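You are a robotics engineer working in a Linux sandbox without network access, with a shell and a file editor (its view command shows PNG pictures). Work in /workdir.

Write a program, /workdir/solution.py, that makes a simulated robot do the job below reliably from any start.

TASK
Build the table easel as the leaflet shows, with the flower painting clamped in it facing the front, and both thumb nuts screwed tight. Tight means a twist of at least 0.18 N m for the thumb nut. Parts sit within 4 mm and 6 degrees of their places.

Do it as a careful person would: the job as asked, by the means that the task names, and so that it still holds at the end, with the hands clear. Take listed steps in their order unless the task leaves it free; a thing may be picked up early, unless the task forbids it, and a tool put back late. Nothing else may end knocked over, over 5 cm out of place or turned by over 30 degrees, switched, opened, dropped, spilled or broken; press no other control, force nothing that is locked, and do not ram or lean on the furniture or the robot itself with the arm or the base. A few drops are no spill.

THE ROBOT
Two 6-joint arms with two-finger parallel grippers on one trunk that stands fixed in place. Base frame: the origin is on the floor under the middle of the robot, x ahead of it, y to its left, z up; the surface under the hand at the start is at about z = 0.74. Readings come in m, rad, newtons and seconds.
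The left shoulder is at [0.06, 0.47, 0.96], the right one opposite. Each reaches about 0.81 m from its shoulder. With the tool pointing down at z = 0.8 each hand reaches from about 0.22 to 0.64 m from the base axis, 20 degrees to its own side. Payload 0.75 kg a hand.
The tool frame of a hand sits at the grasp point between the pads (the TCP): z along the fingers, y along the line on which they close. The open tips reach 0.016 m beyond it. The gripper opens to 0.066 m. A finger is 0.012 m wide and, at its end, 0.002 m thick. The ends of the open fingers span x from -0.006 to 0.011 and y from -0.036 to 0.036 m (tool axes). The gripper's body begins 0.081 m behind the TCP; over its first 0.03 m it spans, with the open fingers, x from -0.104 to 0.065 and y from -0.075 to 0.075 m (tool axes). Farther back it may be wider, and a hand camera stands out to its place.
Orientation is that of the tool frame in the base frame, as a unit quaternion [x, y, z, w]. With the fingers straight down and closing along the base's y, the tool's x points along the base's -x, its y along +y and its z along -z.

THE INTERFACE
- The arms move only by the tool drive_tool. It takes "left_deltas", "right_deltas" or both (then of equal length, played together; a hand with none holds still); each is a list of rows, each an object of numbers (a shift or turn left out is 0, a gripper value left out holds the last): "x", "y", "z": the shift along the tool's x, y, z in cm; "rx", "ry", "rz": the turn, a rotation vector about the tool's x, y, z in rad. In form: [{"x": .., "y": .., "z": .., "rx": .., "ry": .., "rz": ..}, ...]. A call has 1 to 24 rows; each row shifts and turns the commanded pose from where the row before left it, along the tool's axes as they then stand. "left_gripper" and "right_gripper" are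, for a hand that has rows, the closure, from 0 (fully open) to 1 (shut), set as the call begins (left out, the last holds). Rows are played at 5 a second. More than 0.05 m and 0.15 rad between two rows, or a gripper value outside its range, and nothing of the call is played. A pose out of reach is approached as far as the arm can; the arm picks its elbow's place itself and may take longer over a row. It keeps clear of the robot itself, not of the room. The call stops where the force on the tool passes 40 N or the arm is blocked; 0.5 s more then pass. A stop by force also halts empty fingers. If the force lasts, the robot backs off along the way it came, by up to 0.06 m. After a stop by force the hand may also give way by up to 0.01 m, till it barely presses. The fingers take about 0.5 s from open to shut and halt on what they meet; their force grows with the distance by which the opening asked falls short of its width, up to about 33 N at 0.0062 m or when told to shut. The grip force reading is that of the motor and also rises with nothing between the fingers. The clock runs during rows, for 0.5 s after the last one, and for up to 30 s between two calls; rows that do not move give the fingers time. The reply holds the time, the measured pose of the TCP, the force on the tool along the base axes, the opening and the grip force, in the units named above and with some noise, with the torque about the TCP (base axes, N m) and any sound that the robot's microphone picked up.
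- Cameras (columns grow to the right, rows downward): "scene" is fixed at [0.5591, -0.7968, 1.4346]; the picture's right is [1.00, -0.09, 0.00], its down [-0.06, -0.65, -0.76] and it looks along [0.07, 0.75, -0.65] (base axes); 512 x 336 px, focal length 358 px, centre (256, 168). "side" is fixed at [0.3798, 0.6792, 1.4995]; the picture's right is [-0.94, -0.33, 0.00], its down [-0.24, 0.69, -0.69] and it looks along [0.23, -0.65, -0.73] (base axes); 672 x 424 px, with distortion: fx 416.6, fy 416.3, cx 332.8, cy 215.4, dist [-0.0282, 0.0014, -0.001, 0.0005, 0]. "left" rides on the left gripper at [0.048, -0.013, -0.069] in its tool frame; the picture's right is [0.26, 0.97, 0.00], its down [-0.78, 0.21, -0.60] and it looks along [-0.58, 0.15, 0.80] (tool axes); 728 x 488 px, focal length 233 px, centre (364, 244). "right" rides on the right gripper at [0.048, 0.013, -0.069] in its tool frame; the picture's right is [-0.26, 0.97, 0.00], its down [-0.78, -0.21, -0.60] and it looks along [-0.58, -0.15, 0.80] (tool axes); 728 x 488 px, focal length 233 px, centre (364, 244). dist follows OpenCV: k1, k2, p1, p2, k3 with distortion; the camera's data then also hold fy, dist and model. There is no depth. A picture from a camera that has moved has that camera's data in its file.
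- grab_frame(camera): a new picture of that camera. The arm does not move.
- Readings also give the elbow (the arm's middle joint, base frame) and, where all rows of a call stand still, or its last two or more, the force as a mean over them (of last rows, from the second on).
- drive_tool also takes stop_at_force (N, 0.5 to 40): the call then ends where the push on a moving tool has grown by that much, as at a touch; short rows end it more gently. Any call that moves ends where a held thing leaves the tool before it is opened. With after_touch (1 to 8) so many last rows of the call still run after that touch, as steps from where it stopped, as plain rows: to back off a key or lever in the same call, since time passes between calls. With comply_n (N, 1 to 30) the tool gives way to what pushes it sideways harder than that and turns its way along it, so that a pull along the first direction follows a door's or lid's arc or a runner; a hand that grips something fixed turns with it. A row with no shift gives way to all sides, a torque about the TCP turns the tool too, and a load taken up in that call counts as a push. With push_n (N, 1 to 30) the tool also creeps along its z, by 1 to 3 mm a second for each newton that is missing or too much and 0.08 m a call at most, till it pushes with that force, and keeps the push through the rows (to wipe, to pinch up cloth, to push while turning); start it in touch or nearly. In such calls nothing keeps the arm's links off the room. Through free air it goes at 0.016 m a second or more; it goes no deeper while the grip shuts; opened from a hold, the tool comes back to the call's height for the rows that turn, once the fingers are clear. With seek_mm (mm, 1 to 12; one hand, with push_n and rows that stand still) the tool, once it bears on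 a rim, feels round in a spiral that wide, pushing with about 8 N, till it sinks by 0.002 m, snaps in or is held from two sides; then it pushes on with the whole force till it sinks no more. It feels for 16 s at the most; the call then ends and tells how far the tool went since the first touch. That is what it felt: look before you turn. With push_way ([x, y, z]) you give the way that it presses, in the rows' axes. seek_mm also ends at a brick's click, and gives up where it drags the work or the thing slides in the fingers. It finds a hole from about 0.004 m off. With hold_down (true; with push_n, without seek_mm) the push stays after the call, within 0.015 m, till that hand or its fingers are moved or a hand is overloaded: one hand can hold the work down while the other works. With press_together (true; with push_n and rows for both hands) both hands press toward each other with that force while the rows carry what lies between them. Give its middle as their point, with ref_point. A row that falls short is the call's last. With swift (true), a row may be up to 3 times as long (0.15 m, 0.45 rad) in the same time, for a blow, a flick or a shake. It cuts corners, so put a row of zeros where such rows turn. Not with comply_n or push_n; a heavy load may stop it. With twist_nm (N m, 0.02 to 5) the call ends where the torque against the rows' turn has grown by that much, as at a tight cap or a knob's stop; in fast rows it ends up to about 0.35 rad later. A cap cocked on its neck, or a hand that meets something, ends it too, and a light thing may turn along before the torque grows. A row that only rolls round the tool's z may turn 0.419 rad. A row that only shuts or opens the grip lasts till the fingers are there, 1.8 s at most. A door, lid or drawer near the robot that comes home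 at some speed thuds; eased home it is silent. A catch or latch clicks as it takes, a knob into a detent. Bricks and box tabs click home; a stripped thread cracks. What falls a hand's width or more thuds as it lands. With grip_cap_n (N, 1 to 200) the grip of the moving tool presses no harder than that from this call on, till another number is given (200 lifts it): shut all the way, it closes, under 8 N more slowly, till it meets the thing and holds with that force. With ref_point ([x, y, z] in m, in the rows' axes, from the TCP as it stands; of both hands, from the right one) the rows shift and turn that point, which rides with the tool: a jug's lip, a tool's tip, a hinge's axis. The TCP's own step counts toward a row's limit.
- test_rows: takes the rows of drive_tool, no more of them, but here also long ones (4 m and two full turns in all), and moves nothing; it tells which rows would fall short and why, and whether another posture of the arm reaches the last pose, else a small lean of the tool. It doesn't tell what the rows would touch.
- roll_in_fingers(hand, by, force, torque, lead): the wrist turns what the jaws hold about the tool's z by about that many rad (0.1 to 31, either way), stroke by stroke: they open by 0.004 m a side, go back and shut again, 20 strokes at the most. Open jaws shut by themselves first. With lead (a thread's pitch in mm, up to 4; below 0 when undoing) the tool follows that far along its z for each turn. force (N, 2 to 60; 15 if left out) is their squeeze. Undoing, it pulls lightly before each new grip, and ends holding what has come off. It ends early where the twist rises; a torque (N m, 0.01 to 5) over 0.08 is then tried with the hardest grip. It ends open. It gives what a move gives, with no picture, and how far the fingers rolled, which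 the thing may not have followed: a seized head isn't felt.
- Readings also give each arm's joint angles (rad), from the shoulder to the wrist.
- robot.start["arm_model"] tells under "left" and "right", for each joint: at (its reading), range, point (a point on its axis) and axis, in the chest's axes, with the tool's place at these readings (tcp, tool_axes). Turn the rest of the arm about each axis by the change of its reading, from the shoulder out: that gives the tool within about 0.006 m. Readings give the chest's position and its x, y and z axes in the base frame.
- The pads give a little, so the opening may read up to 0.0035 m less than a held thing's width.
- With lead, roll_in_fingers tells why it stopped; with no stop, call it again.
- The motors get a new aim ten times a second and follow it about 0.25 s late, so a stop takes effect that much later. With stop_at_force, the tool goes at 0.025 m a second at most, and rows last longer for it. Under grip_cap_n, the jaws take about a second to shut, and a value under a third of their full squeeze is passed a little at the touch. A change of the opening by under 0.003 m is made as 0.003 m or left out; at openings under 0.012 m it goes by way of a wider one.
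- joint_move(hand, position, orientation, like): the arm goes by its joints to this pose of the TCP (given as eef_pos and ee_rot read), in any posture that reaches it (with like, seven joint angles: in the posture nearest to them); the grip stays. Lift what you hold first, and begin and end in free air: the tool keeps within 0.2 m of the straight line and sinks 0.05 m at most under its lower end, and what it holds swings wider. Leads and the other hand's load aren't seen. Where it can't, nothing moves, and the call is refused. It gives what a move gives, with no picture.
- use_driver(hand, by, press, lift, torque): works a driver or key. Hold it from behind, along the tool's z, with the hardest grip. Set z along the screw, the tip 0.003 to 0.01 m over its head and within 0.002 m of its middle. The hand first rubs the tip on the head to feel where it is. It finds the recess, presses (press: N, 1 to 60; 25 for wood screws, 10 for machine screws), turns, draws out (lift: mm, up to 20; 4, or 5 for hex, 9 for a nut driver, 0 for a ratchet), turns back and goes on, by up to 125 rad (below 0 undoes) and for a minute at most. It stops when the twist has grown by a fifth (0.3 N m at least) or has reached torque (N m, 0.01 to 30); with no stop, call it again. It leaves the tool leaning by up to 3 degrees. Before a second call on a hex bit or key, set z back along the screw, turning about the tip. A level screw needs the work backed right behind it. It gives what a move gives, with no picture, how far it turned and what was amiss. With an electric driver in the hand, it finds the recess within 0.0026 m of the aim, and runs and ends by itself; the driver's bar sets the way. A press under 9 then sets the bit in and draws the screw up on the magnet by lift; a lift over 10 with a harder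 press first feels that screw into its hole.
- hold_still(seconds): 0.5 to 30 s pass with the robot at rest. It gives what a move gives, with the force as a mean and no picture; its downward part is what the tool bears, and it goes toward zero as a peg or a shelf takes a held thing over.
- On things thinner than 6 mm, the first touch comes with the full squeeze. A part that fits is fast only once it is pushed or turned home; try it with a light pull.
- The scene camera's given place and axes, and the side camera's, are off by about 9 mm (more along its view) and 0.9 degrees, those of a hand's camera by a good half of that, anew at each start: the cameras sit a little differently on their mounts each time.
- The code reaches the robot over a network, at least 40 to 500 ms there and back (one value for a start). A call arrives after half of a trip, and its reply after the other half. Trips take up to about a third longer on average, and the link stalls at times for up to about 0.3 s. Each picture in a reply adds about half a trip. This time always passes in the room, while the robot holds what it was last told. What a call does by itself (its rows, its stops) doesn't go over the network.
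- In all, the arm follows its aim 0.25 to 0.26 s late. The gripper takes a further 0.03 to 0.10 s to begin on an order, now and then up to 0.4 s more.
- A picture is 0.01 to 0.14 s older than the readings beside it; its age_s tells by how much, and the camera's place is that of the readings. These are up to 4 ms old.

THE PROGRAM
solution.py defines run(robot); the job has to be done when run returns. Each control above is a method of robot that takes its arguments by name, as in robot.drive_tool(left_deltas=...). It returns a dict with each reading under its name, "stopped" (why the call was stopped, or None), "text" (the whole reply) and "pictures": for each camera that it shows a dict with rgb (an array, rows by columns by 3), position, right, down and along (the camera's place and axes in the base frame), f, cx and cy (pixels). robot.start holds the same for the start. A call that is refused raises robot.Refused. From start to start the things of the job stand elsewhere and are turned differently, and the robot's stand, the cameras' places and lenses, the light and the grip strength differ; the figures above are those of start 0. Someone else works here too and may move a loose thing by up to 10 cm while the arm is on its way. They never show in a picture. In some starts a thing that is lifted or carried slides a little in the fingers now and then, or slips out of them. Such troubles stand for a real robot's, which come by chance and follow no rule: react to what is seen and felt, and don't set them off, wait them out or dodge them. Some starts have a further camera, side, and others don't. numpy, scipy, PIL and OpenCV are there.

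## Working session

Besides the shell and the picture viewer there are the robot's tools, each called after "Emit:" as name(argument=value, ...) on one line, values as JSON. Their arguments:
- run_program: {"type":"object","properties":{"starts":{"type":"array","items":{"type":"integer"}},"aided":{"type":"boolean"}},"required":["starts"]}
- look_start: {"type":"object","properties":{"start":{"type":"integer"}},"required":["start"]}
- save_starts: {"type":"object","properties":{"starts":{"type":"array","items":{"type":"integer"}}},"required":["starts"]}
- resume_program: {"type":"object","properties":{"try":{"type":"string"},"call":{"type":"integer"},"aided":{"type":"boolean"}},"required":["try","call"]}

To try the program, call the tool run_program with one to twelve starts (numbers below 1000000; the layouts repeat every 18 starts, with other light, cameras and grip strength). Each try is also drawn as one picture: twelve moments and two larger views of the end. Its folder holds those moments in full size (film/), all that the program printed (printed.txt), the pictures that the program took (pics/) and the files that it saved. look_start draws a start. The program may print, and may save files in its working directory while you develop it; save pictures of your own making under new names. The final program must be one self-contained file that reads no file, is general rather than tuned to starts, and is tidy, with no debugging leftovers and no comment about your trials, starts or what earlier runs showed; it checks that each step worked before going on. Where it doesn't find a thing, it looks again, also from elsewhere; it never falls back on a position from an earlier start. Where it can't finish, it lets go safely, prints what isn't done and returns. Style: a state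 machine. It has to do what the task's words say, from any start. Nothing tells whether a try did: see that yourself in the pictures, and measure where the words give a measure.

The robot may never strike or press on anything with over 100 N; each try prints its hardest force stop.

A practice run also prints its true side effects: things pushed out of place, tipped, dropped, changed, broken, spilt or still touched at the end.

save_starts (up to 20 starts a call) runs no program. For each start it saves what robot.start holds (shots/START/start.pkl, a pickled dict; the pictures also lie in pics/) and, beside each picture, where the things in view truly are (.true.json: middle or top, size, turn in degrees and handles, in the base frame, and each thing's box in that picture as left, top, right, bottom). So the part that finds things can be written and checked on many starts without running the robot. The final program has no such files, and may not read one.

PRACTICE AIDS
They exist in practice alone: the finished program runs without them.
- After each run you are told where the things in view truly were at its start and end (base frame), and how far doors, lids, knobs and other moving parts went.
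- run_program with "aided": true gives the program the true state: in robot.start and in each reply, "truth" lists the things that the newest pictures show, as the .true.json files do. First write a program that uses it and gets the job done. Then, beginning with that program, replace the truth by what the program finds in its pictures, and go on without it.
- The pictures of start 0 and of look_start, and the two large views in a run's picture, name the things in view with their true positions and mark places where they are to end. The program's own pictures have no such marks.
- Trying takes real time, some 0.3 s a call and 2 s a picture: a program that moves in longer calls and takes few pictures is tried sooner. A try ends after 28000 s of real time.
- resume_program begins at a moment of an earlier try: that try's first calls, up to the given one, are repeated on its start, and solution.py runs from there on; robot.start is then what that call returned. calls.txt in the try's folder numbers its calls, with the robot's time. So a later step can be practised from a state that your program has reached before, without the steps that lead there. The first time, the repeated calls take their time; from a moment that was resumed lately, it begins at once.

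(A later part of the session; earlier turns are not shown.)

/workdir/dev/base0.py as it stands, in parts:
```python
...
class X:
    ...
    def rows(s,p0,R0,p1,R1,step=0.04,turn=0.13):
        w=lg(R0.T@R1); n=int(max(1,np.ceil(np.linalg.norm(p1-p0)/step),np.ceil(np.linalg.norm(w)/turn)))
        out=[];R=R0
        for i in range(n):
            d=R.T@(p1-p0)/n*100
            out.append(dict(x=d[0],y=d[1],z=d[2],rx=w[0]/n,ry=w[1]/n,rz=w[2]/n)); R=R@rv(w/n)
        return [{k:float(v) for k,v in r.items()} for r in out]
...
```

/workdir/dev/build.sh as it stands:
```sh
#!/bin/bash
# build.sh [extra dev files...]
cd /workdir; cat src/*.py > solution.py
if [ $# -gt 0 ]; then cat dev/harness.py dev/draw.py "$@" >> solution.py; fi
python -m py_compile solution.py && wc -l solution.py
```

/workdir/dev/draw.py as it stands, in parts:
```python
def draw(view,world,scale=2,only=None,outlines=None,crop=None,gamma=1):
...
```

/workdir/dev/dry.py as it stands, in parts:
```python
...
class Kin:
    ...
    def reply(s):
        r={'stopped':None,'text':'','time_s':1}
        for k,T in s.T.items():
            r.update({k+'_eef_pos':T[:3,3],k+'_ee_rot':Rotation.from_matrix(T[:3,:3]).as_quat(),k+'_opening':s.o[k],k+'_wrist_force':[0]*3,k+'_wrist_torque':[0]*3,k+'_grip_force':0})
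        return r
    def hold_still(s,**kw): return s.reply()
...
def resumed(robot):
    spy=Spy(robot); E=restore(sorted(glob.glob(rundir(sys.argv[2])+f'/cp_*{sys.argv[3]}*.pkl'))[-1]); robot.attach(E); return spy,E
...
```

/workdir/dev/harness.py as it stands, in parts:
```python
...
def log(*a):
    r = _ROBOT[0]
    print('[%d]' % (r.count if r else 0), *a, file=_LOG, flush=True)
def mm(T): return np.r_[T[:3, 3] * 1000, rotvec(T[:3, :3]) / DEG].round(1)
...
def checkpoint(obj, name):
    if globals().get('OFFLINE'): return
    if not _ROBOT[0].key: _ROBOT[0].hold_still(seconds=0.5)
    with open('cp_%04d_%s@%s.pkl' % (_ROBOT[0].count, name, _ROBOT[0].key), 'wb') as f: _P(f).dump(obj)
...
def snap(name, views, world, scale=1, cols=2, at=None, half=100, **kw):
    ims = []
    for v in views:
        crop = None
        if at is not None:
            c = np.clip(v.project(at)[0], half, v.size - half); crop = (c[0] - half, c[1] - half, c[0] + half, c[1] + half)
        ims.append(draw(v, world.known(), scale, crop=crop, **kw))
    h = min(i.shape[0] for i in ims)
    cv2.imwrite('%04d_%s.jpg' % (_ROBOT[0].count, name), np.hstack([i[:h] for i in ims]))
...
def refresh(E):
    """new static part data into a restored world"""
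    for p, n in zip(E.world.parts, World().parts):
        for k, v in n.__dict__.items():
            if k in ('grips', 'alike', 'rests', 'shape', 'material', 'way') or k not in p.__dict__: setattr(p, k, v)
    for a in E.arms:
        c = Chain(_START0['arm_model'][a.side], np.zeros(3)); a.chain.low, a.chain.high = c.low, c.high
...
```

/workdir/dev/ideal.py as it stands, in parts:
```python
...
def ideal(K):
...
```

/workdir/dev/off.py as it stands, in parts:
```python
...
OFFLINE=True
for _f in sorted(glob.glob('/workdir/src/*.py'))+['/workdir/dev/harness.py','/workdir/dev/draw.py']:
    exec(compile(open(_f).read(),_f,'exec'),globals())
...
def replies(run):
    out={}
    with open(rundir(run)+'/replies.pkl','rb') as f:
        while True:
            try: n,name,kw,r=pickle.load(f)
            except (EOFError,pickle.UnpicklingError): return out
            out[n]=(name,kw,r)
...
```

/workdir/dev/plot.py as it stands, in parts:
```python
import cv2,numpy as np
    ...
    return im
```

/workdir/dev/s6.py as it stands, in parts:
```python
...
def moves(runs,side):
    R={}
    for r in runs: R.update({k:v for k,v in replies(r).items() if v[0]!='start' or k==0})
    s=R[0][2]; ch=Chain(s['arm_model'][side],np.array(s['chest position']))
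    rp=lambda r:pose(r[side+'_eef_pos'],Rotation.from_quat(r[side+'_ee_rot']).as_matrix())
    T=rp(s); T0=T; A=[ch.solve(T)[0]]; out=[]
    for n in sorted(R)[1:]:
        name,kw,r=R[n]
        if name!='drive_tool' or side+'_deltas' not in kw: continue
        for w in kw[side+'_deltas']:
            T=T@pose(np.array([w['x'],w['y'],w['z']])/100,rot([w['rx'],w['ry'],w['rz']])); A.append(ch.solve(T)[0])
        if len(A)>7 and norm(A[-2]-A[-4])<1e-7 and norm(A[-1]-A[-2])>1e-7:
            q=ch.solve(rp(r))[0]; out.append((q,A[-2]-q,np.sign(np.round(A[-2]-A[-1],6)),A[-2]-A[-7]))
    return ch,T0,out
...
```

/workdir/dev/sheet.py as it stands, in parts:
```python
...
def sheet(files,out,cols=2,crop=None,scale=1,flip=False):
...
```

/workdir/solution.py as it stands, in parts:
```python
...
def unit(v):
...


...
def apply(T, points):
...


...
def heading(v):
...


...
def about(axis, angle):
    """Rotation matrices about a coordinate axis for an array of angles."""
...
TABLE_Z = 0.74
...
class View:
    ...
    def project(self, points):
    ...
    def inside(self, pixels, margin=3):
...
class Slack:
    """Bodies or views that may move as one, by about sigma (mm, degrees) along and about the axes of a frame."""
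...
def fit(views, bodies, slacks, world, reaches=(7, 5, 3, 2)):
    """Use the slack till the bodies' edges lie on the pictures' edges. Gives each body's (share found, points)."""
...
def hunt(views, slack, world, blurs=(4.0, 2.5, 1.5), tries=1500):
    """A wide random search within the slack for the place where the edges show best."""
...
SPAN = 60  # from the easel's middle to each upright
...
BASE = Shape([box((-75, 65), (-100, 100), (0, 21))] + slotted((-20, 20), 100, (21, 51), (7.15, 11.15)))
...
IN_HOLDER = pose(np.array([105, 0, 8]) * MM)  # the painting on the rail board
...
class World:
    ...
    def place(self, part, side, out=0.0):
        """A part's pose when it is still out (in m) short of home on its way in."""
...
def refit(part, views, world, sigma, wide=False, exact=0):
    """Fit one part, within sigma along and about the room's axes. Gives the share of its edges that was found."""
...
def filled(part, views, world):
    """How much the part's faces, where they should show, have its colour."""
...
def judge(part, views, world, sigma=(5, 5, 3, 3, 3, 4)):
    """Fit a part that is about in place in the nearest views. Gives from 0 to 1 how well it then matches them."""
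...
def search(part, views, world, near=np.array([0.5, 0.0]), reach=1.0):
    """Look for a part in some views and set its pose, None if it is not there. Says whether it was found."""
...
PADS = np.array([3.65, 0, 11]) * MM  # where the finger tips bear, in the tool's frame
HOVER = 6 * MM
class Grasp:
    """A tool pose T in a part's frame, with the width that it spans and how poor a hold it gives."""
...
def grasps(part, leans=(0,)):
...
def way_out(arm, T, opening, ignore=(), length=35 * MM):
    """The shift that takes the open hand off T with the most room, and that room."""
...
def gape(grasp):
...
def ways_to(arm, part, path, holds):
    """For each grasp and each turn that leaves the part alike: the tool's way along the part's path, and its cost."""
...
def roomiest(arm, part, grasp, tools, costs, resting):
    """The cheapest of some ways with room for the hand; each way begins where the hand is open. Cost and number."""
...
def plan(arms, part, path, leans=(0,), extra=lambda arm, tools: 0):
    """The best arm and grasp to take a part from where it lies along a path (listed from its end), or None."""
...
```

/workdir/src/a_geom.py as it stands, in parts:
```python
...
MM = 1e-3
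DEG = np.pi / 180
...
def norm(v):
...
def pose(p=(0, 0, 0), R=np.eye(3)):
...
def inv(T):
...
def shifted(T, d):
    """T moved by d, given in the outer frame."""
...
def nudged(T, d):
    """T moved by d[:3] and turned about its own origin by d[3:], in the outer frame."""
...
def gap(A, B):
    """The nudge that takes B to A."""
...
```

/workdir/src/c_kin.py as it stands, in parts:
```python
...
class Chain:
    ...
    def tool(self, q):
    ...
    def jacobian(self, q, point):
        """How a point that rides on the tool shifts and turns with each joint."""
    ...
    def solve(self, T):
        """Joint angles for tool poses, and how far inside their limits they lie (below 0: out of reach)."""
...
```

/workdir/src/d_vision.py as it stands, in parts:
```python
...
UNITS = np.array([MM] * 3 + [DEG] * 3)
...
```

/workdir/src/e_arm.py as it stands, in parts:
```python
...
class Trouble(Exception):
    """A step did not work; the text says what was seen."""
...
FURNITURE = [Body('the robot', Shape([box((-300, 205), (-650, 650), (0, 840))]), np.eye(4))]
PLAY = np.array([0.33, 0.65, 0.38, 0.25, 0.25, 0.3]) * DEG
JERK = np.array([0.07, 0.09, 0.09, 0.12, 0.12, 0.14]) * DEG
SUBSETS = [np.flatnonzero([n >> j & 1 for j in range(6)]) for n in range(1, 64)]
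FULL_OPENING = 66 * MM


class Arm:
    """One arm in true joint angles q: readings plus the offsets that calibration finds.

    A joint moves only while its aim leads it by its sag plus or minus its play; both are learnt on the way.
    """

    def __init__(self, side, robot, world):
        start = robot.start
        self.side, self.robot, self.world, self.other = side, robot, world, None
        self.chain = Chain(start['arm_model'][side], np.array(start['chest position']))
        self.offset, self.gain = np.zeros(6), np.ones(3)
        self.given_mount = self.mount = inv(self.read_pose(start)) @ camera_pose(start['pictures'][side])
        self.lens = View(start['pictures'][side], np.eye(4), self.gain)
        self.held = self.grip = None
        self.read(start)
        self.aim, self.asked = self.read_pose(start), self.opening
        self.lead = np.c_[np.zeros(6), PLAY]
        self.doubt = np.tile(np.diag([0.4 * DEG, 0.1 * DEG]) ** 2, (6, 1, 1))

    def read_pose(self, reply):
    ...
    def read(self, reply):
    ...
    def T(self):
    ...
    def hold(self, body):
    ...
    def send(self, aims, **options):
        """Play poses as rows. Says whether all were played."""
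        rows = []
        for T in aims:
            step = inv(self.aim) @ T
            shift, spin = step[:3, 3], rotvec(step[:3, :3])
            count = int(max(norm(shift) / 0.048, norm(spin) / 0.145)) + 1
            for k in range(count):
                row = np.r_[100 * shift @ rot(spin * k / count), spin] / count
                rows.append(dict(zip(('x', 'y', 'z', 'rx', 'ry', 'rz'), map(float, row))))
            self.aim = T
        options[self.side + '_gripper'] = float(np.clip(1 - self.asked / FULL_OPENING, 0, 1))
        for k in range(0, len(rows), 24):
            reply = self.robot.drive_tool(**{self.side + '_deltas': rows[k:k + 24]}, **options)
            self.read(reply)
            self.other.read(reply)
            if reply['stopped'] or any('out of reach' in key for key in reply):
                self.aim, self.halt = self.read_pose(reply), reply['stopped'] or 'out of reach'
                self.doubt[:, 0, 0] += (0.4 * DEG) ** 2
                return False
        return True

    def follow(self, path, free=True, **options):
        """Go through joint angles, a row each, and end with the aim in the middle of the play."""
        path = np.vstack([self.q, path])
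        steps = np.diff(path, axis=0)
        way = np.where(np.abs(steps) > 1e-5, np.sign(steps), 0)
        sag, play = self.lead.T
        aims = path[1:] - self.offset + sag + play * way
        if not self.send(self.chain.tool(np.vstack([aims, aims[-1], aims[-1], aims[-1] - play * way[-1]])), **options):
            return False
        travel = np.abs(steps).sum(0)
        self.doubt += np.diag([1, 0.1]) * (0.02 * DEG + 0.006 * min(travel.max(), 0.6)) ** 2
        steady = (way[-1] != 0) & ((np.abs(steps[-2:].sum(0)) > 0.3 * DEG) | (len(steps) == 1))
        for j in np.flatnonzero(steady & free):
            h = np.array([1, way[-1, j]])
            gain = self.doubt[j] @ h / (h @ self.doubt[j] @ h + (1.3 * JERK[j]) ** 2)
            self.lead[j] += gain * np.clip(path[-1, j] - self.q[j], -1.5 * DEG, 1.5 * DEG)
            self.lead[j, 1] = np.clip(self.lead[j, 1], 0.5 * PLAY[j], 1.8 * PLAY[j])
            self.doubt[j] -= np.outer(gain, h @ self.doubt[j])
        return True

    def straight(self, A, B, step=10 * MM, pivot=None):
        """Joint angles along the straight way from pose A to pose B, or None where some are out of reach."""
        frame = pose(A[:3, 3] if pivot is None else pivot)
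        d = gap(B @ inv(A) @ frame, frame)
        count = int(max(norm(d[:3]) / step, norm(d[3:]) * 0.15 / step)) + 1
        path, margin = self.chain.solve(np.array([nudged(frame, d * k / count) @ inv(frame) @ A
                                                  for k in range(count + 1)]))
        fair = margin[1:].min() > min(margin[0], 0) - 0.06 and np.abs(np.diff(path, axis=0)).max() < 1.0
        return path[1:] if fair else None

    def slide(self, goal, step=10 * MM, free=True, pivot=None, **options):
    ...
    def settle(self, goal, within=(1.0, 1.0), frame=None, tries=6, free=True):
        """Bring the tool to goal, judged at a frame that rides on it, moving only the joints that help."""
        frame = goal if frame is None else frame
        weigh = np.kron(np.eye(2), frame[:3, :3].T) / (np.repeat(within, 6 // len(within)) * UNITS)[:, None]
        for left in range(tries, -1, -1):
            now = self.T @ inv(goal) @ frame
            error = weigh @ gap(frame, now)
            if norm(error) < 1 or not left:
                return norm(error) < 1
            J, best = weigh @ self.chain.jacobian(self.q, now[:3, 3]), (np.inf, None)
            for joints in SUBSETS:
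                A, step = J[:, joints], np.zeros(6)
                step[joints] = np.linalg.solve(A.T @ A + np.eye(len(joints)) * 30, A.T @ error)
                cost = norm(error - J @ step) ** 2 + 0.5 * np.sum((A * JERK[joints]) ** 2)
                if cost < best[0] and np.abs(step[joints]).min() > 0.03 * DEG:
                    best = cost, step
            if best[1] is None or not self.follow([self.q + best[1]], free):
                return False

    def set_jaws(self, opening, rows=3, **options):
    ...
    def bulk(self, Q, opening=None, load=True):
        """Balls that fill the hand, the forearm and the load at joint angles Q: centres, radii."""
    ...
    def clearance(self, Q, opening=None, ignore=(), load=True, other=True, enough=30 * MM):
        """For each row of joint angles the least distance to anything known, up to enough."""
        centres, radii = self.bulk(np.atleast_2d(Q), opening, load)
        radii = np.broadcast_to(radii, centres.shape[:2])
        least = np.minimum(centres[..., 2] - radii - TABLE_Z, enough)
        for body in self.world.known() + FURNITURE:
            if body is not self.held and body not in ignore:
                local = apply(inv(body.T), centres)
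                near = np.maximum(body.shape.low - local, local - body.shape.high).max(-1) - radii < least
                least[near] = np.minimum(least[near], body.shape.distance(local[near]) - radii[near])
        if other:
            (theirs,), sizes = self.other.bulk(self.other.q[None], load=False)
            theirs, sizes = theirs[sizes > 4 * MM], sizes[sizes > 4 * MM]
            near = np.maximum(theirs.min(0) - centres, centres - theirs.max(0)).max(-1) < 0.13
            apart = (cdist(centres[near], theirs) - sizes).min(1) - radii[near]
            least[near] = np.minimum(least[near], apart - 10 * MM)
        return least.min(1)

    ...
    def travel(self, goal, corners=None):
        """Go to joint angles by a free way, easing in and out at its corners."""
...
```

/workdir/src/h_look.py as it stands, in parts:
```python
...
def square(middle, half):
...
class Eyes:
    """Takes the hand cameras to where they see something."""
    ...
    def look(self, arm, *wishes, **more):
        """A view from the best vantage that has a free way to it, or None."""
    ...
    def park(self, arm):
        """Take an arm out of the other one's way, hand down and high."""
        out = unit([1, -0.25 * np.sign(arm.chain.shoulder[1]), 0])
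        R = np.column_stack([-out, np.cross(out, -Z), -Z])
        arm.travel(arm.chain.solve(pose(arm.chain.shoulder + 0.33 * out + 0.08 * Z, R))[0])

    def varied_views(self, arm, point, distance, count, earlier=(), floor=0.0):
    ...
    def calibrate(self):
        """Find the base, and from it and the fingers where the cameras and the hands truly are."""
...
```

View /workdir/v/a.png

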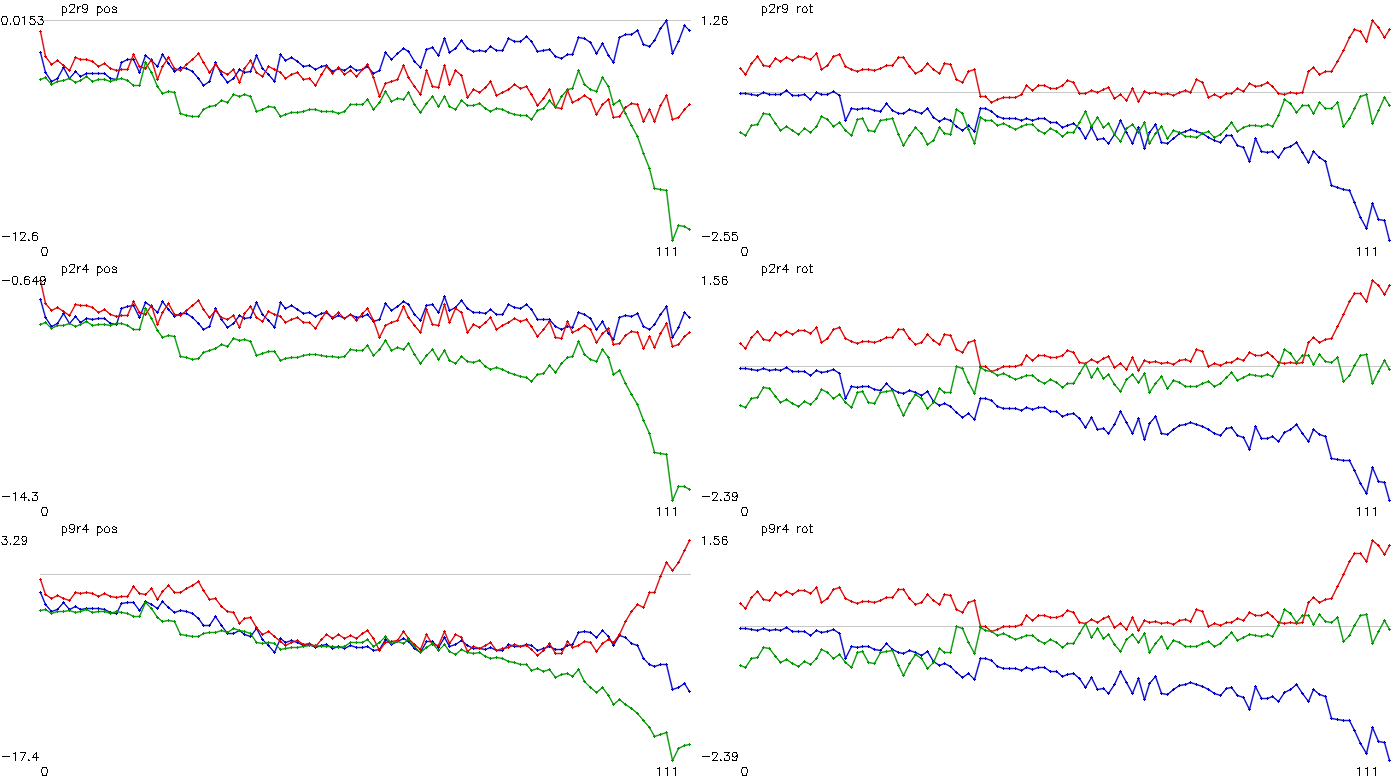

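```bash
cd /workdir
python - <<'EOF'
s=open('src/e_arm.py').read()
s=s.replace('''PLAY = np.array([0.33, 0.65, 0.38, 0.25, 0.25, 0.3]) * DEG
JERK = np.array([0.07, 0.09, 0.09, 0.12, 0.12, 0.14]) * DEG
''','''JERK = np.array([0.07, 0.09, 0.11, 0.13, 0.12, 0.14]) * DEG
''')
old=s[s.index("class Arm:"):s.index("    def __init__(self, side, robot, world):")]
new='''class Lead:
    """How far the aim must lead the joints so that they move, learnt on the way by a Kalman filter.

    The state is the skew between the commanded and the read frame, the sag under weight, the play, and a local rest.
    """

    SKEW, SAG, PLAY, LOCAL = slice(0, 6), slice(6, 12), slice(12, 18), slice(18, 24)

    def __init__(self, chain, q):
        self.chain = chain
        play = np.array([0.26, 0.64, 0.38, 0.14, 0.13, 0.28])
        self.x = np.r_[np.zeros(6), 0, 1.3, 1.2, 5, 3, 0, play, np.zeros(6)] * DEG
        self.doubt = np.diag(np.r_[np.zeros(6), 0, 0.3, 0.5, 1.5, 2, 0, 0.04 + 0.1 * play, np.zeros(6)] * DEG) ** 2
        self.restart(q)
        self.learn(q, np.zeros(6), -self.joints(q, 0), np.full(6, True), 0.6 * self.x[self.PLAY])

    def restart(self, q):
        """The aim has been set anew to about where the tool is."""
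        self.centre, self.x[self.SKEW] = pose(self.chain.tool(q)[:3, 3]), 0
        self.doubt[self.SKEW] = self.doubt[:, self.SKEW] = 0
        self.doubt[self.SKEW, self.SKEW] = np.diag(np.repeat([7, 1], 3) * UNITS) ** 2

    def levers(self, q):
        elbow, wrist, _ = self.chain.joints(q)
        middles = (wrist + self.chain.tool(q)[:3, 3]) / 2, (elbow + wrist) / 2, (self.chain.shoulder + elbow) / 2
        masses = [1, 1, 1, 1, 1, 1], [0, 0.7, 0.7, 0, 0, 0], [0, 0.8, 0, 0, 0, 0]
        return sum(self.chain.jacobian(q, middle)[2] * mass for middle, mass in zip(middles, masses))

    def joints(self, q, way):
        return self.levers(q) * self.x[self.SAG] + way * self.x[self.PLAY] + self.x[self.LOCAL]

    def aim(self, q, way):
        return nudged(self.centre, self.x[self.SKEW]) @ inv(self.centre) @ self.chain.tool(q + self.joints(q, way))

    def age(self, travel):
        keep = np.ones(24)
        keep[self.LOCAL] = np.exp(-travel / 0.6)
        noise = np.r_[np.repeat([0.1, 0.01], 3) * UNITS, np.zeros(12),
                      np.sqrt(0.04 ** 2 + 0.15 ** 2 * (1 - keep[self.LOCAL] ** 2)) * DEG]
        self.x, self.doubt = self.x * keep, self.doubt * np.outer(keep, keep) + np.diag(noise ** 2)

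    def learn(self, q, way, short, which, noise=JERK):
        """Some joints, on their way, stopped short of q."""
        H = np.c_[np.linalg.inv(self.chain.jacobian(q, self.centre[:3, 3])), np.diag(self.levers(q)), np.diag(way),
                  np.eye(6)][which]
        gain = self.doubt @ H.T @ np.linalg.inv(H @ self.doubt @ H.T + np.diag(1.3 * noise[which]) ** 2)
        self.x, self.doubt = self.x + gain @ short[which], self.doubt - gain @ H @ self.doubt


class Arm:
    """One arm in true joint angles q: the readings plus the offsets that calibration finds."""

'''
s=s.replace(old,new)
s=s.replace('''        self.lead = np.c_[np.zeros(6), PLAY]
        self.doubt = np.tile(np.diag([0.4 * DEG, 0.1 * DEG]) ** 2, (6, 1, 1))
''','''        self.lead = Lead(self.chain, self.reading)
''')
s=s.replace("self.doubt[:, 0, 0] += (0.4 * DEG) ** 2","self.lead.restart(self.reading)")
old=s[s.index("    def follow("):s.index("    def straight(")]
new='''    def follow(self, path, free=True, **options):
        """Go through joint angles, a row each, and end with the aim eased back into the play."""
        path = np.vstack([self.q, path]) - self.offset
        steps = np.diff(path, axis=0)
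        ways = np.where(np.abs(steps) > 1e-5, np.sign(steps), 0)
        self.lead.age(np.abs(steps).sum(0).max())
        aims = [self.lead.aim(q, way) for q, way in zip(path[1:], ways)]
        if not self.send(aims + [aims[-1]] * WAIT + [self.lead.aim(path[-1], EASE * ways[-1])], **options):
            return False
        if free:
            short, last = path[-1] - self.reading, steps[-2:].sum(0)
            steady = (ways[-1] != 0) & ((last * ways[-1] > 0.3 * DEG) | (len(steps) == 1))
            stuck = (short * ways[-1] > 0.7 * np.abs(last)) * ways[-1] * 0.1 * DEG
            self.lead.learn(path[-1], ways[-1], np.clip(short + stuck, -1.5 * DEG, 1.5 * DEG), steady)
        return True

'''
s=s.replace(old,new).replace("FULL_OPENING = 66 * MM\n","FULL_OPENING = 66 * MM\nWAIT, EASE = 2, 0.0\n")
open('src/e_arm.py','w').write(s)
EOF
cat > dev/x4.py <<'EOF'
def run(robot):
    global WAIT,EASE
    robot,_=resumed(robot); E=Eyes(robot); dice=np.random.default_rng(1); res={}
    for a in E.arms: E.park(a)
    a=E.left
    for q in ([-35,35,75,-60,45,60],[-30,40,50,-40,60,0],[-45,25,105,-90,30,100],[-25,30,70,20,80,-30]):
        for mode in ((2,0.0),(1,0.5),(1,1.0)):
            WAIT,EASE=2,0
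            q1=(np.array(q)+dice.normal(size=6)*3)*DEG; a.travel(q1); goal=a.chain.tool(q1); e0=gap(goal,a.T)/UNITS
            WAIT,EASE=mode
            for k in range(4):
                n=robot.count; ok=a.settle(goal,(0.6,0.6),tries=8); n=robot.count-n; e1=gap(goal,a.T)/UNITS
                robot_r=robot.hold_still(seconds=3); a.read(robot_r); e2=gap(goal,a.T)/UNITS
                goal=shifted(a.T,-4*MM*Z); a.follow([a.chain.solve(goal)[0]]); e3=gap(goal,a.T)/UNITS
                res.setdefault(mode,[]).append((norm(e0[:3]),n,ok,norm(e1[:3]),norm(e2[:3]-e1[:3]),norm(e3[:2]),abs(e3[2])))
                goal=shifted(a.T,dice.normal(size=3)*1.5*MM)
    for m,r in res.items(): log(m,'travel err, calls, ok, err, creep, lateral after 4mm, axial',np.mean(r,0),'max',np.max(r,0))
    log(a.lead.x/DEG)
EOF
dev/build.sh dev/x4.py; python - <<'EOF'
exec(open('/workdir/dev/off.py').read()); exec(open('/workdir/dev/ideal.py').read())
E=ideal(0); print(E.left.lead.x[:6]/UNITS, E.right.lead.x[:6]/UNITS)
EOF
```

```text
1411 solution.py
[ 0.13 -0.23 -5.28  0.67  0.37  0.  ] [-0.26 -0.18 -4.51 -0.41  0.6   0.  ]
```

Emit:
run_program(starts=[7])

```text
start 7: the program ran to its end; ended at 595 s after 343 calls; force stops 0; side effects: none; picture: runs/020_start7/film.png
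truly, at the start (base frame, m): easel upright middle [0.437, -0.217, 0.763], turned -179.0 degrees; stop pin middle [0.34, -0.133, 0.767], turned 177.0 degrees; easel upright middle [0.501, -0.216, 0.763], turned -179.0 degrees; stop pin middle [0.556, -0.184, 0.757], turned 32.0 degrees; easel ledge middle [0.349, 0.332, 0.761], turned -91.0 degrees; flower painting middle [0.545, 0.328, 0.808], turned -91.0 degrees; canvas clamp middle [0.43, 0.331, 0.757], turned -91.0 degrees; head rail middle [0.496, 0.329, 0.755], turned -91.0 degrees; thumb nut middle [0.382, -0.23, 0.756], turned 49.0 degrees; thumb nut middle [0.381, -0.357, 0.756], turned -18.0 degrees; upright board middle [0.429, -0.217, 0.754], turned -89.0 degrees; easel base middle [0.494, 0.045, 0.765], turned -90.0 degrees; rail board middle [0.44, 0.33, 0.754], turned -91.0 degrees; violet bottle cap middle [0.631, -0.084, 0.746], turned -21.0 degrees; white bottle cap middle [0.659, -0.019, 0.746], turned 77.0 degrees
truly, at the end (base frame, m): easel upright middle [0.437, -0.217, 0.763], turned -179.0 degrees; stop pin middle [0.34, -0.133, 0.767], turned 177.0 degrees; easel upright middle [0.501, -0.216, 0.763], turned -179.0 degrees; stop pin middle [0.556, -0.184, 0.757], turned 32.0 degrees; easel ledge middle [0.349, 0.332, 0.761], turned -91.0 degrees; flower painting middle [0.545, 0.328, 0.808], turned -91.0 degrees; canvas clamp middle [0.43, 0.331, 0.757], turned -91.0 degrees; head rail middle [0.496, 0.329, 0.755], turned -91.0 degrees; thumb nut middle [0.382, -0.23, 0.756], turned 49.0 degrees; thumb nut middle [0.381, -0.357, 0.756], turned -18.0 degrees; rail board middle [0.44, 0.33, 0.754], turned -91.0 degrees; cork ring middle [0.659, 0.355, 0.744], turned 90.0 degrees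; cork ring middle [0.644, 0.275, 0.744], turned 90.0 degrees; roller core middle [0.769, 0.365, 0.804], turned -90.0 degrees; blue print cap middle [0.729, 0.275, 0.746], turned -5.0 degrees; violet print cap middle [0.659, 0.185, 0.746], turned -90.0 degrees
```

```bash
cd /workdir && d=$(ls -d runs/* | tail -1); cat $d/log.txt
```

```text
[343] (2, 0.0) travel err, calls, ok, err, creep, lateral after 4mm, axial [1.55 4.62 0.69 0.62 0.38 0.97 1.54] max [2.28 8.   1.   2.92 0.82 2.53 5.1 ]
[343] (1, 0.5) travel err, calls, ok, err, creep, lateral after 4mm, axial [2.3  5.31 0.69 0.48 0.39 0.72 0.92] max [3.14 8.   1.   0.98 0.99 1.46 2.7 ]
[343] (1, 1.0) travel err, calls, ok, err, creep, lateral after 4mm, axial [2.74 4.5  0.69 0.42 0.34 0.66 1.26] max [5.27 8.   1.   0.87 0.55 1.8  3.5 ]
[343] [ 0.04  0.   -0.35  0.8   0.75 -0.07  0.    1.36  0.96  4.9   2.68  0.    0.34  0.8   0.35  0.14  0.14  0.28  0.06 -0.08 -0.04  0.08 -0.08 -0.15]
```

```bash
cd /workdir && cat > dev/build.sh <<'EOF'
#!/bin/bash
# build.sh            -> final (lines ending in "# dev" removed)
# build.sh dev/main.py -> with harness
cd /workdir
if [ $# -gt 0 ]; then cat src/*.py dev/harness.py dev/draw.py "$@" > solution.py; else cat src/*.py | grep -v '# dev$' > solution.py; fi
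python -m py_compile solution.py && wc -l solution.py
EOF
python - <<'EOF'
s=open('src/e_arm.py').read()
s=s.replace("WAIT, EASE = 2, 0.0\n","").replace("aims + [aims[-1]] * WAIT + [self.lead.aim(path[-1], EASE * ways[-1])]","aims + aims[-1:] * min(len(aims), 2) + [self.lead.aim(path[-1], ways[-1] / 2)]")
s=s.replace('''            (theirs,), sizes = self.other.bulk(self.other.q[None], load=False)
            theirs, sizes = theirs[sizes > 4 * MM], sizes[sizes > 4 * MM]
''','''            theirs, sizes = self.other.bulk(np.array([self.other.q, *self.other.claim]), load=False)
            theirs, sizes = np.vstack(theirs[:, sizes > 4 * MM]), np.tile(sizes[sizes > 4 * MM], len(theirs))
''')
s=s.replace("        self.held = self.grip = None\n","        self.held = self.grip = None\n        self.claim = []  # joint angles that this arm is about to pass through\n",1)
s=s.replace('''            if best[1] is None or not self.follow([self.q + best[1]], free):
                return False
''','''            if best[1] is None or not self.follow([self.q + best[1]], free):
                return False
''')
open('src/e_arm.py','w').write(s)
s=open('src/h_look.py').read()
s=s.replace('''        arm.travel(arm.chain.solve(pose(arm.chain.shoulder + 0.33 * out + 0.08 * Z, R))[0])
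''','''        q = arm.chain.solve(pose(arm.chain.shoulder + 0.33 * out + 0.08 * Z, R))[0]
        if norm(q - arm.q) > 0.1:
            arm.travel(q)
''')
open('src/h_look.py','w').write(s)
EOF
cat > src/j_hands.py <<'EOF'


# ---------------------------------------------------------------- taking and placing

class Hands(Eyes):
    """Grasps parts and brings them home, with the other hand's camera as a second eye."""

    def reach(self, arm, part, grasp, sigma):
        """Bring the open hand round a part, looking on the way."""
        out = way_out(arm, part.T @ grasp.T, gape(grasp))[0]
        arm.set_jaws(gape(grasp))
        arm.travel(arm.chain.solve(shifted(part.T @ grasp.T, out))[0])
        for share, wide in ((0.5, True), (0.0, False)):
            view, before = arm.view(), part.middle()
            match = refit(part, [view], self.world, sigma, wide, exact=1) * min(1, 0.3 + filled(part, [view], self.world))
            log('reach', part.name, round(match, 2), (part.middle() - before) / MM, gap(shifted(part.T @ grasp.T, out * (1 if wide else 0.5)), arm.T) / UNITS)  # dev
            snap('reach', [view], self.world, 2, at=part.T @ grasp.T @ [*PADS, 1], half=150)  # dev
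            if match < 0.4 or norm(part.middle() - before) > 12 * MM:
                raise Trouble(f'the {part.name} is no longer where it was')
            goal = shifted(part.T @ grasp.T, out * share)
            arm.slide(goal, 6 * MM)
            arm.settle(goal, (1.5, 1.5) if share else (1.2, 0.8, 1.0, 1.5, 1.5, 1.5))
            sigma = (1.5, 1)
        log('at grasp', gap(goal, arm.T) / UNITS)  # dev

    def shut(self, arm, part, grasp, **options):
        arm.set_jaws(0, **options)
        log('shut', arm.opening / MM, self.robot.last[arm.side + '_grip_force'])  # dev
        if not -5 * MM < arm.opening - grasp.width < 4 * MM:
            raise Trouble(f'the fingers shut to {arm.opening / MM:.0f} mm on the {part.name}')
        arm.hold(part)

    def check_hold(self, arm, sigma=(2, 3)):
        """See how the held part lies in the fingers."""
        part, view = arm.held, arm.view()
        before = arm.grip  # dev
        hunt([view], Slack([part], sigma, arm.T @ pose(PADS)), self.world.known())
        share, points = fit([view], [part], [Slack([part], sigma, arm.T @ pose(PADS))], self.world.known())[part]
        arm.hold(part)
        log('hold', round(share, 2), points, mm(pose(-PADS) @ arm.grip @ inv(before) @ pose(PADS)))  # dev
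        snap('hold', [view], self.world)  # dev
        return share

    def let_go(self, arm, part, extra=8 * MM):
        arm.hold(None)
        arm.set_jaws(min(arm.opening + extra, FULL_OPENING))
        out = way_out(arm, arm.T, arm.opening, [part])[0]
        arm.slide(shifted(arm.T, Z * 30 * MM if out is None else out), 5 * MM)

    def watch(self, arm, point, second=True, doubt=1.0):
        """Fit the easel and the held part in both hands' pictures. Gives the share of each one's edges found."""
        part, easel, known = arm.held, self.world.easel(), self.world.known()
        views, fingers = [arm.view()] + ([arm.other.view()] if second else []), arm.T @ pose(PADS)
        slacks = [Slack(easel, np.array([2, 0.5]) * doubt, pose(point)), Slack([part], np.array([1, 1.5]) * doubt, fingers)]
        fit(views, easel + [part], slacks + [Slack([v], (1.5, 0.3)) for v in views[1:]], known, (6, 4, 3))
        slacks = [Slack([b], (0.3, 0.2), pose(b.middle())) for b in easel] + [Slack([part], (0.5, 0.7), fingers)]
        shares = fit(views, easel + [part], slacks + [Slack([v], (0.3, 0.06)) for v in views[1:]], known, (2, 2))
        arm.hold(part)
        self.views = views  # dev
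        return shares

    def second_eye(self, arm, point, axis, distance=0.13):
        """Take the other hand's camera to see a point from across this hand's line of sight."""
        other = arm.other
        sight = unit((arm.T @ arm.mount)[:3, 3] - point)
        home = unit((other.chain.shoulder - point) * [1, 1, 0])
        across = unit(np.cross(axis, sight))
        across *= np.sign(across @ home)
        toward = unit(across + 0.7 * home + 0.5 * axis + 0.25 * Z)
        points = point + 4 * MM * np.array([[0, 0, 0], across, -across, axis, 3 * axis])
        return self.look(other, points, distance, toward, 0.6, but=[arm.held], floor=TABLE_Z + 0.07) is not None
EOF
cat > src/k_job.py <<'EOF'


# ---------------------------------------------------------------- the job

class Job(Hands):
    """The state machine: each state does one thing and names the next."""

    def __init__(self, robot):
        super().__init__(robot)
        world = self.world
        self.steps = [(world.uprights, 1), (world.uprights, -1), (world.pins, 1), (world.pins, -1), ([world.ledge], 0),
                      ([world.painting], 0), ([world.clamp], 0), ([world.rail], 0), (world.nuts, 1), (world.nuts, -1)]
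        self.state = 'survey'

    def survey(self):
        world, views = self.world, self.calibrate()
        for arm in self.arms:
            side = np.sign(arm.chain.shoulder[1])
            spot = square(world.base.T[:3, 3] + [-0.04, 0.28 * side, 0], 0.13)
            for toward in ([-0.35, 0.45 * side, 1], [-0.35, -0.35 * side, 1], [-0.7, 0, 1]):
                views.append(self.look(arm, spot, 0.3, toward, 0.2, floor=TABLE_Z + 0.17))
            self.park(arm)
        views = [v for v in views if v]
        for part in world.parts[1:]:
            search(part, views, world)
            if part is world.painting:
                part.T = world.boards[1].T @ IN_HOLDER
                judge(part, views, world)
            log(part.name, part.T is not None and mm(part.T))  # dev
        self.home = world.base.T
        return 'draw_base'

    def draw_base(self):
        world, base = self.world, self.world.base
        middle = apply(self.home, (BASE.low + BASE.high) / 2)
        goal = pose(R=about(2, heading(self.home[:3, 0]) + 24 * DEG))
        goal = shifted(goal, middle + 0.038 * unit([-1, np.clip((0.02 - middle[1]) * 12, -0.7, 0.7), 0]) - apply(goal, (BASE.low + BASE.high) / 2))
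        path = np.array([nudged(base.T, gap(goal, base.T) * k) for k in np.linspace(0, 1, 5)])
        options = []
        for arm in self.arms:
            holds = grasps(base)
            tools, costs = ways_to(arm, base, path, holds)
            options += [(costs[k, 0] + abs(g.T[2, 2] + 0.7), arm, g, tools[k], costs[k]) for k, g in enumerate(holds)]
        for cost, arm, grasp, tools, costs in sorted(options, key=lambda o: o[0]):
            if roomiest(arm, base, grasp, tools, costs, True)[1] is not None:
                break
        log('drag', arm.side, cost, mm(grasp.T), mm(goal))  # dev
        self.reach(arm, base, grasp, (3, 1))
        self.shut(arm, base, grasp)
        for _ in range(6):
            d = gap(goal, base.T) * [1, 1, 0, 0, 0, 1]
            if norm(d[:2]) < 4 * MM and abs(d[5]) < 2 * DEG:
                break
            arm.slide(nudged(base.T, d * 0.7) @ inv(arm.grip), 4 * MM, False, base.T[:3, 3])
            log('dragged', mm(base.T))  # dev
        self.let_go(arm, base, 20 * MM)
        view = self.look(arm, square(base.middle(), 0.08), 0.22, [-0.3, 0.3 * np.sign(arm.chain.shoulder[1]), 1], 0.3, but=[base])
        share = refit(base, [view], world, (4, 4, 1, 0.3, 0.3, 2), True, exact=1)
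        log('base', share, mm(base.T), (base.middle() - middle) / MM)  # dev
        self.park(arm)
        return 'choose'

    def way_in(self, part, side):
        outs = np.linspace(0, part.way + HOVER + 10 * MM, int(part.way / 0.02) + 3)
        return [self.world.place(part, side, out) for out in outs]

    def choose(self):
        if not self.steps:
            return None
        parts, self.side = self.steps[0]
        plans = []
        for leans in ((0,), (0, -8, 8, -16, 16)):
            plans = [(*plan(self.arms, p, self.way_in(p, self.side), leans, self.blindness(p)), p) for p in parts if not p.built]
            cost, best, self.part = min(plans, key=lambda p: p[0])
            if cost < 5:
                break
        if best is None:
            raise Trouble(f'no arm can bring the {self.part.name} to its place')
        self.arm, self.grasp, pick, _ = best
        self.part.T = self.part.T @ self.part.alike[pick]
        log('plan', self.part.name, self.arm.side, round(cost, 1), apply(self.grasp.T, PADS) / MM, (self.part.T @ self.grasp.T)[:3, :3].T.ravel())  # dev
        return 'take'

    def mouths(self, part):
        """Where the part first meets the easel."""
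        points = [(0, 0, 0)] if self.side else [(0, y * MM, 0) for y in (-SPAN, SPAN)]
        return apply(self.world.place(part, self.side, part.way), points)

    def blindness(self, part):
        def cost(arm, tools):
            cameras = tools[:, :, -1] @ arm.mount
            local = (self.mouths(part) - cameras[..., None, :3, 3]) @ cameras[..., :3, :3]
            pixels, depth = arm.lens.project(local)
            return 1.5 * (1 - np.mean(arm.lens.inside(pixels, 20) & (depth > 0), axis=-1))
        return cost

    def take(self):
        arm, part = self.arm, self.part
        self.park(arm.other)
        self.reach(arm, part, self.grasp, (3, 2))
        self.shut(arm, part, self.grasp)
        arm.slide(shifted(arm.T, Z * 30 * MM), 4 * MM)
        self.check_hold(arm)
        return 'carry'

    def carry(self):
        arm, part, world = self.arm, self.part, self.world
        held = Grasp(inv(arm.grip), arm.opening, 0)
        tools, costs = ways_to(arm, part, self.way_in(part, self.side), [held])
        cost, k = roomiest(arm, part, held, tools[0], (costs + self.blindness(part)(arm, tools))[0], False)
        if k is None:
            raise Trouble(f'the {part.name} cannot be brought home as it lies in the fingers')
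        self.twist = part.alike[k]
        log('carry', cost, k, arm.chain.solve(tools[0, k, -1])[0] / DEG)  # dev
        arm.travel(arm.chain.solve(tools[0, k, -1])[0])
        arm.claim = list(arm.chain.solve(tools[0, k, ::2])[0])
        axis = world.place(part, self.side)[:3, 2]
        mouth = min(self.mouths(part), key=lambda p: norm(p - arm.other.chain.shoulder))
        self.second = self.second_eye(arm, mouth, axis)
        arm.claim = []
        return 'align'

    def tool_for(self, out):
        return self.world.place(self.part, self.side, out) @ self.twist @ inv(self.arm.grip)

    def offset(self):
        """How far the held part is from home, in the axes of its place."""
        home = self.world.place(self.part, self.side) @ self.twist
        out = (self.part.T[:3, 3] - home[:3, 3]) @ home[:3, 2]
        there = self.world.place(self.part, self.side, out)
        d = gap(inv(there) @ self.part.T @ inv(self.twist), np.eye(4))
        d[2] = out
        return d

    def steer(self, out, within, **more):
        return self.arm.settle(self.tool_for(out), within, self.world.place(self.part, self.side, out), **more)

    def see(self, doubt=1.0):
        mouth = self.mouths(self.part).mean(0)
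        shares = self.watch(self.arm, mouth, self.second, doubt)
        log('see', self.offset() / UNITS, [(b.name[:4], round(s, 2), n) for b, (s, n) in shares.items() if n], round(self.arm.opening / MM, 1))  # dev
        snap('see', self.views, self.world, 3, at=self.part.T[:3, 3] if self.side else mouth, half=110 if self.side else 240)  # dev
        return self.offset()

    def align(self):
        part = self.part
        self.see(2.0)
        for out in (part.way + HOVER, part.way + 2.5 * MM, part.way + 2.5 * MM, part.way + 2.5 * MM):
            self.steer(out, (0.5, 0.5, 1.5, 0.7, 0.7, 0.7), tries=8)
            d = self.see()
            if norm(d[:2]) < 0.7 * MM and d[2] < part.way + 5 * MM:
                break
        return 'insert'

    def insert(self):
        arm, part = self.arm, self.part
        for mark in (part.way - 4 * MM, max(part.way - 12 * MM, 0), part.way / 2, 0):
            stalls = 0
            while self.offset()[2] > mark + 0.5 * MM and stalls < 3:
                out = self.offset()[2]
                step = (2 if out > part.way - 4 * MM else 4 if out > part.way - 30 * MM else 8) * MM + 2 * MM * stalls
                arm.follow([arm.chain.solve(self.tool_for(out - step))[0]], False)
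                stalls = stalls + 1 if out - self.offset()[2] < 0.4 * MM else 0
                log('  in', self.offset() / UNITS, arm.force)  # dev
            self.see()
        return 'release'

    def release(self):
        arm, part = self.arm, self.part
        self.let_go(arm, part)
        part.built = True
        self.steps.pop(0)
        views = [arm.view(), arm.other.view()]
        share = refit(part, views, self.world, (1.5, 1.5), exact=1)
        log('released', share, self.offset() / UNITS)  # dev
        snap('released', views, self.world)  # dev
        for each in (arm.other, arm):
            self.park(each)
        return 'choose'
EOF
cat > dev/main.py <<'EOF'
def run(robot):
    robot, job = resumed(robot)
    stop = open('/workdir/dev/stop.txt').read().split()
    if job is None: job = Job(robot)
    else: refresh(job)
    first = True
    while job.state:
        name = '%s%d' % (job.state, 10 - len(job.steps))
        if name in stop and not first: break
        log('== STATE', name); t = time.time()
        try: job.state = getattr(job, job.state)()
        except Trouble as e: log('TROUBLE', e); break
        first = False
        if job.state: checkpoint(job, '%s%d' % (job.state, 10 - len(job.steps)))
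EOF
python - <<'EOF'
s=open('/workdir/dev/harness.py').read()
s=s.replace("c = np.clip(v.project(at)[0], half","c = np.clip(v.project(at[:3])[0], half")
open('/workdir/dev/harness.py','w').write(s)
EOF
echo "choose1" > dev/stop.txt; dev/build.sh dev/main.py
```

```text
1659 solution.py
```

Emit:
run_program(starts=[0])

```text
start 0: the program ran to its end; ended at 297 s after 97 calls; force stops 0; side effects: none; picture: runs/021_start0/film.png
truly, at the start (base frame, m): easel upright middle [0.557, -0.282, 0.763], turned -180.0 degrees; stop pin middle [0.454, -0.152, 0.765], turned 72.0 degrees; easel upright middle [0.621, -0.281, 0.763], turned -180.0 degrees; stop pin middle [0.51, -0.133, 0.757], turned 164.0 degrees; easel ledge middle [0.478, 0.291, 0.761], turned -93.0 degrees; flower painting middle [0.674, 0.28, 0.808], turned -93.0 degrees; canvas clamp middle [0.559, 0.286, 0.757], turned -93.0 degrees; head rail middle [0.625, 0.283, 0.755], turned -93.0 degrees; thumb nut middle [0.487, -0.307, 0.756], turned 90.0 degrees; thumb nut middle [0.507, -0.417, 0.756], turned 84.0 degrees; upright board middle [0.549, -0.281, 0.754], turned -90.0 degrees; easel base middle [0.594, -0.005, 0.765], turned -90.0 degrees
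truly, at the end (base frame, m): easel upright middle [0.56, -0.283, 0.763], turned -169.0 degrees; stop pin middle [0.454, -0.152, 0.765], turned 72.0 degrees; easel upright middle [0.621, -0.281, 0.763], turned -180.0 degrees; stop pin middle [0.51, -0.133, 0.757], turned 164.0 degrees; easel ledge middle [0.478, 0.291, 0.761], turned -93.0 degrees; flower painting middle [0.674, 0.28, 0.808], turned -93.0 degrees; canvas clamp middle [0.559, 0.286, 0.757], turned -93.0 degrees; head rail middle [0.625, 0.283, 0.755], turned -93.0 degrees; thumb nut middle [0.487, -0.307, 0.756], turned 90.0 degrees; thumb nut middle [0.507, -0.417, 0.756], turned 84.0 degrees; upright board middle [0.549, -0.281, 0.754], turned -90.0 degrees; violet bottle cap middle [0.731, -0.134, 0.746], turned -21.0 degrees; short frame bar middle [0.809, -0.192, 0.747], turned -1.0 degrees; yellow bottle cap middle [0.794, -0.135, 0.746], turned -99.0 degrees; easel base middle [0.562, 0.01, 0.765], turned -66.0 degrees; white bottle cap middle [0.759, -0.069, 0.746], turned 77.0 degrees
```

```bash
cd /workdir && d=$(ls -d runs/* | tail -1); tail -n +12 $d/log.txt | cut -c1-200; ls $d | cut -d@ -f1 | tr '\n' ' '
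```

```text
[60] thumb nut [ 508.4 -413.4  745.8   -1.4   -2.    -1.1]
[60] thumb nut [ 486.5 -303.7  746.6    0.5    0.8   -0.3]
[60] == STATE draw_base0
[60] drag left 2.3337021971389618 [  0.   90.5  47.6  95.8  95.8 -47.3] [558.8  10.6 740.    0.    0.   24.5]
[64] reach base 0.86 [-2.14 -0.82 -0.84] [-0.26 -2.01 -1.83 -0.12 -0.03 -0.44]
[67] reach base 0.76 [ 0.27  0.04 -0.11] [ 0.33 -0.3  -0.05  0.27  0.01 -0.2 ]
[69] at grasp [ 0.46  0.08 -0.2   0.15 -0.09  0.36]
[70] shut 39.699999999999996 32.8
[71] dragged [574.2  11.3 739.2  -0.1   0.   17.5]
[72] dragged [567.1  14.9 739.    0.1  -0.1  22.8]
[73] dragged [565.4  15.9 739.    0.1  -0.2  24.4]
[74] dragged [564.2  17.  738.8   0.1  -0.1  25. ]
[75] dragged [564.   16.9 738.9   0.1  -0.1  25. ]
[76] dragged [564.1  17.  738.8   0.1  -0.1  25.1]
[82] base 0.8226600985221675 [563.9  16.4 740.5  -0.1  -0.   24.5] [-31.82  15.     0.47]
[85] == STATE choose0
[85] plan upright right 0.2 [  0.   0. 110.] [ 0.02 -0.99 -0.13 -1.   -0.02 -0.02  0.02  0.14 -0.99]
[85] == STATE take0
[89] reach upright 0.99 [-0.92 -1.41  1.8 ] [-0.41 -1.19  0.68 -0.45  0.69 -0.27]
[91] reach upright 0.96 [-0.05 -0.54  0.04] [ 0.6   0.3  -0.93  0.14 -0.51 -0.36]
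[92] at grasp [-0.36 -0.29  0.39 -0.05  0.12  0.17]
[93] shut 21.1 32.8
[95] hold 0.64 170 [  0.6   0.4   1.6   0.3  -0.2 -10.1]
[96] == STATE carry0
[96] carry 0.0 0 [  57.86   53.94   65.57 -118.26   38.51  -40.52]
[97] STOP drive_tool time_s: 296.7 | left_eef_pos: [0.3832, 0.3845, 1.0415] | left_ee_rot: [0.126, 0.992, -0.018, 0.014] | left_wrist_force: [-0.1, 0.5, -0.9] | left_wrist_torque: [0.01, 0.02, 0.01] |
[97] TROUBLE the right arm was stopped on its way: stopped in row 1 (right hand): the held thing left the tool; the commanded pose is now the measured one
0064_reach.jpg 0067_reach.jpg 0089_reach.jpg 0091_reach.jpg 0095_hold.jpg calls.txt cp_0060_draw_base0 cp_0085_choose0 cp_0085_take0 cp_0096_carry0 film film.png log.txt pics printed.txt replies.pkl solution.py 
```

```bash
cd /workdir && cat > dev/show.py <<'EOF'
"""show.py run n1 n2 .. : contact sheet of the snaps with those call numbers -> v/a.png"""
import sys,glob; sys.path.insert(0,'/workdir/dev')
from sheet import sheet
d=sorted(glob.glob(f'/workdir/runs/{sys.argv[1]}*'))[-1]
fs=[f for n in sys.argv[3:] for f in glob.glob(f'{d}/{int(n):04d}_*.jpg')]
sheet(fs,'/workdir/v/a.png',int(sys.argv[2]))
EOF
cat > dev/rd.py <<'EOF'
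"""rd.py run side from to : readings"""
exec(open('/workdir/dev/off.py').read())
R=replies(glob.glob(f'/workdir/runs/{sys.argv[1]}*')[-1].split('/')[-1]); s=sys.argv[2]
for n in range(int(sys.argv[3]),int(sys.argv[4])+1):
    if n in R and 'time_s' in R[n][2]:
        r=R[n][2]; print(n,R[n][0],len(R[n][1].get(s+'_deltas',[])),r['time_s'],r[s+'_eef_pos'],'open',r[s+'_opening'],r[s+'_grip_force'],'F',r[s+'_wrist_force'],'M',r[s+'_wrist_torque'],r['stopped'] or '',[k for k in r if not k.startswith(('left','right','chest')) and k not in('text','stopped','pictures','time_s','arm_model')])
EOF
python dev/rd.py 021 right 90 97; python dev/show.py 021 3 89 91 95
```

```text
90 drive_tool 6 287.3 [0.5555, -0.2671, 0.7944] open 0.0381 0.0 F [-3.6, -0.6, 0.3] M [0.02, -0.03, 0.0]  []
92 drive_tool 7 289.9 [0.5558, -0.265, 0.7758] open 0.0381 0.0 F [0.9, 0.4, -0.2] M [0.04, -0.03, 0.06]  []
93 drive_tool 3 291.4 [0.5557, -0.265, 0.7757] open 0.0211 32.8 F [-1.0, -0.4, 2.2] M [0.08, 0.01, 0.05]  []
94 drive_tool 11 294.3 [0.5538, -0.2664, 0.8031] open 0.0113 0.0 F [-1.7, 0.6, -0.7] M [0.01, -0.04, -0.01]  []
96 hold_still 0 296.1 [0.554, -0.2663, 0.8036] open 0.0 25.9 F [-1.9, 0.4, -1.1] M [0.02, -0.06, 0.0]  []
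97 drive_tool 24 296.7 [0.5539, -0.2662, 0.8037] open 0.0 25.8 F [0.5, -0.1, -0.9] M [-0.02, -0.01, 0.01] stopped in row 1 (right hand): the held thing left the tool; the commanded pose is now the measured one ['stopped in row 1 (right hand)']
```

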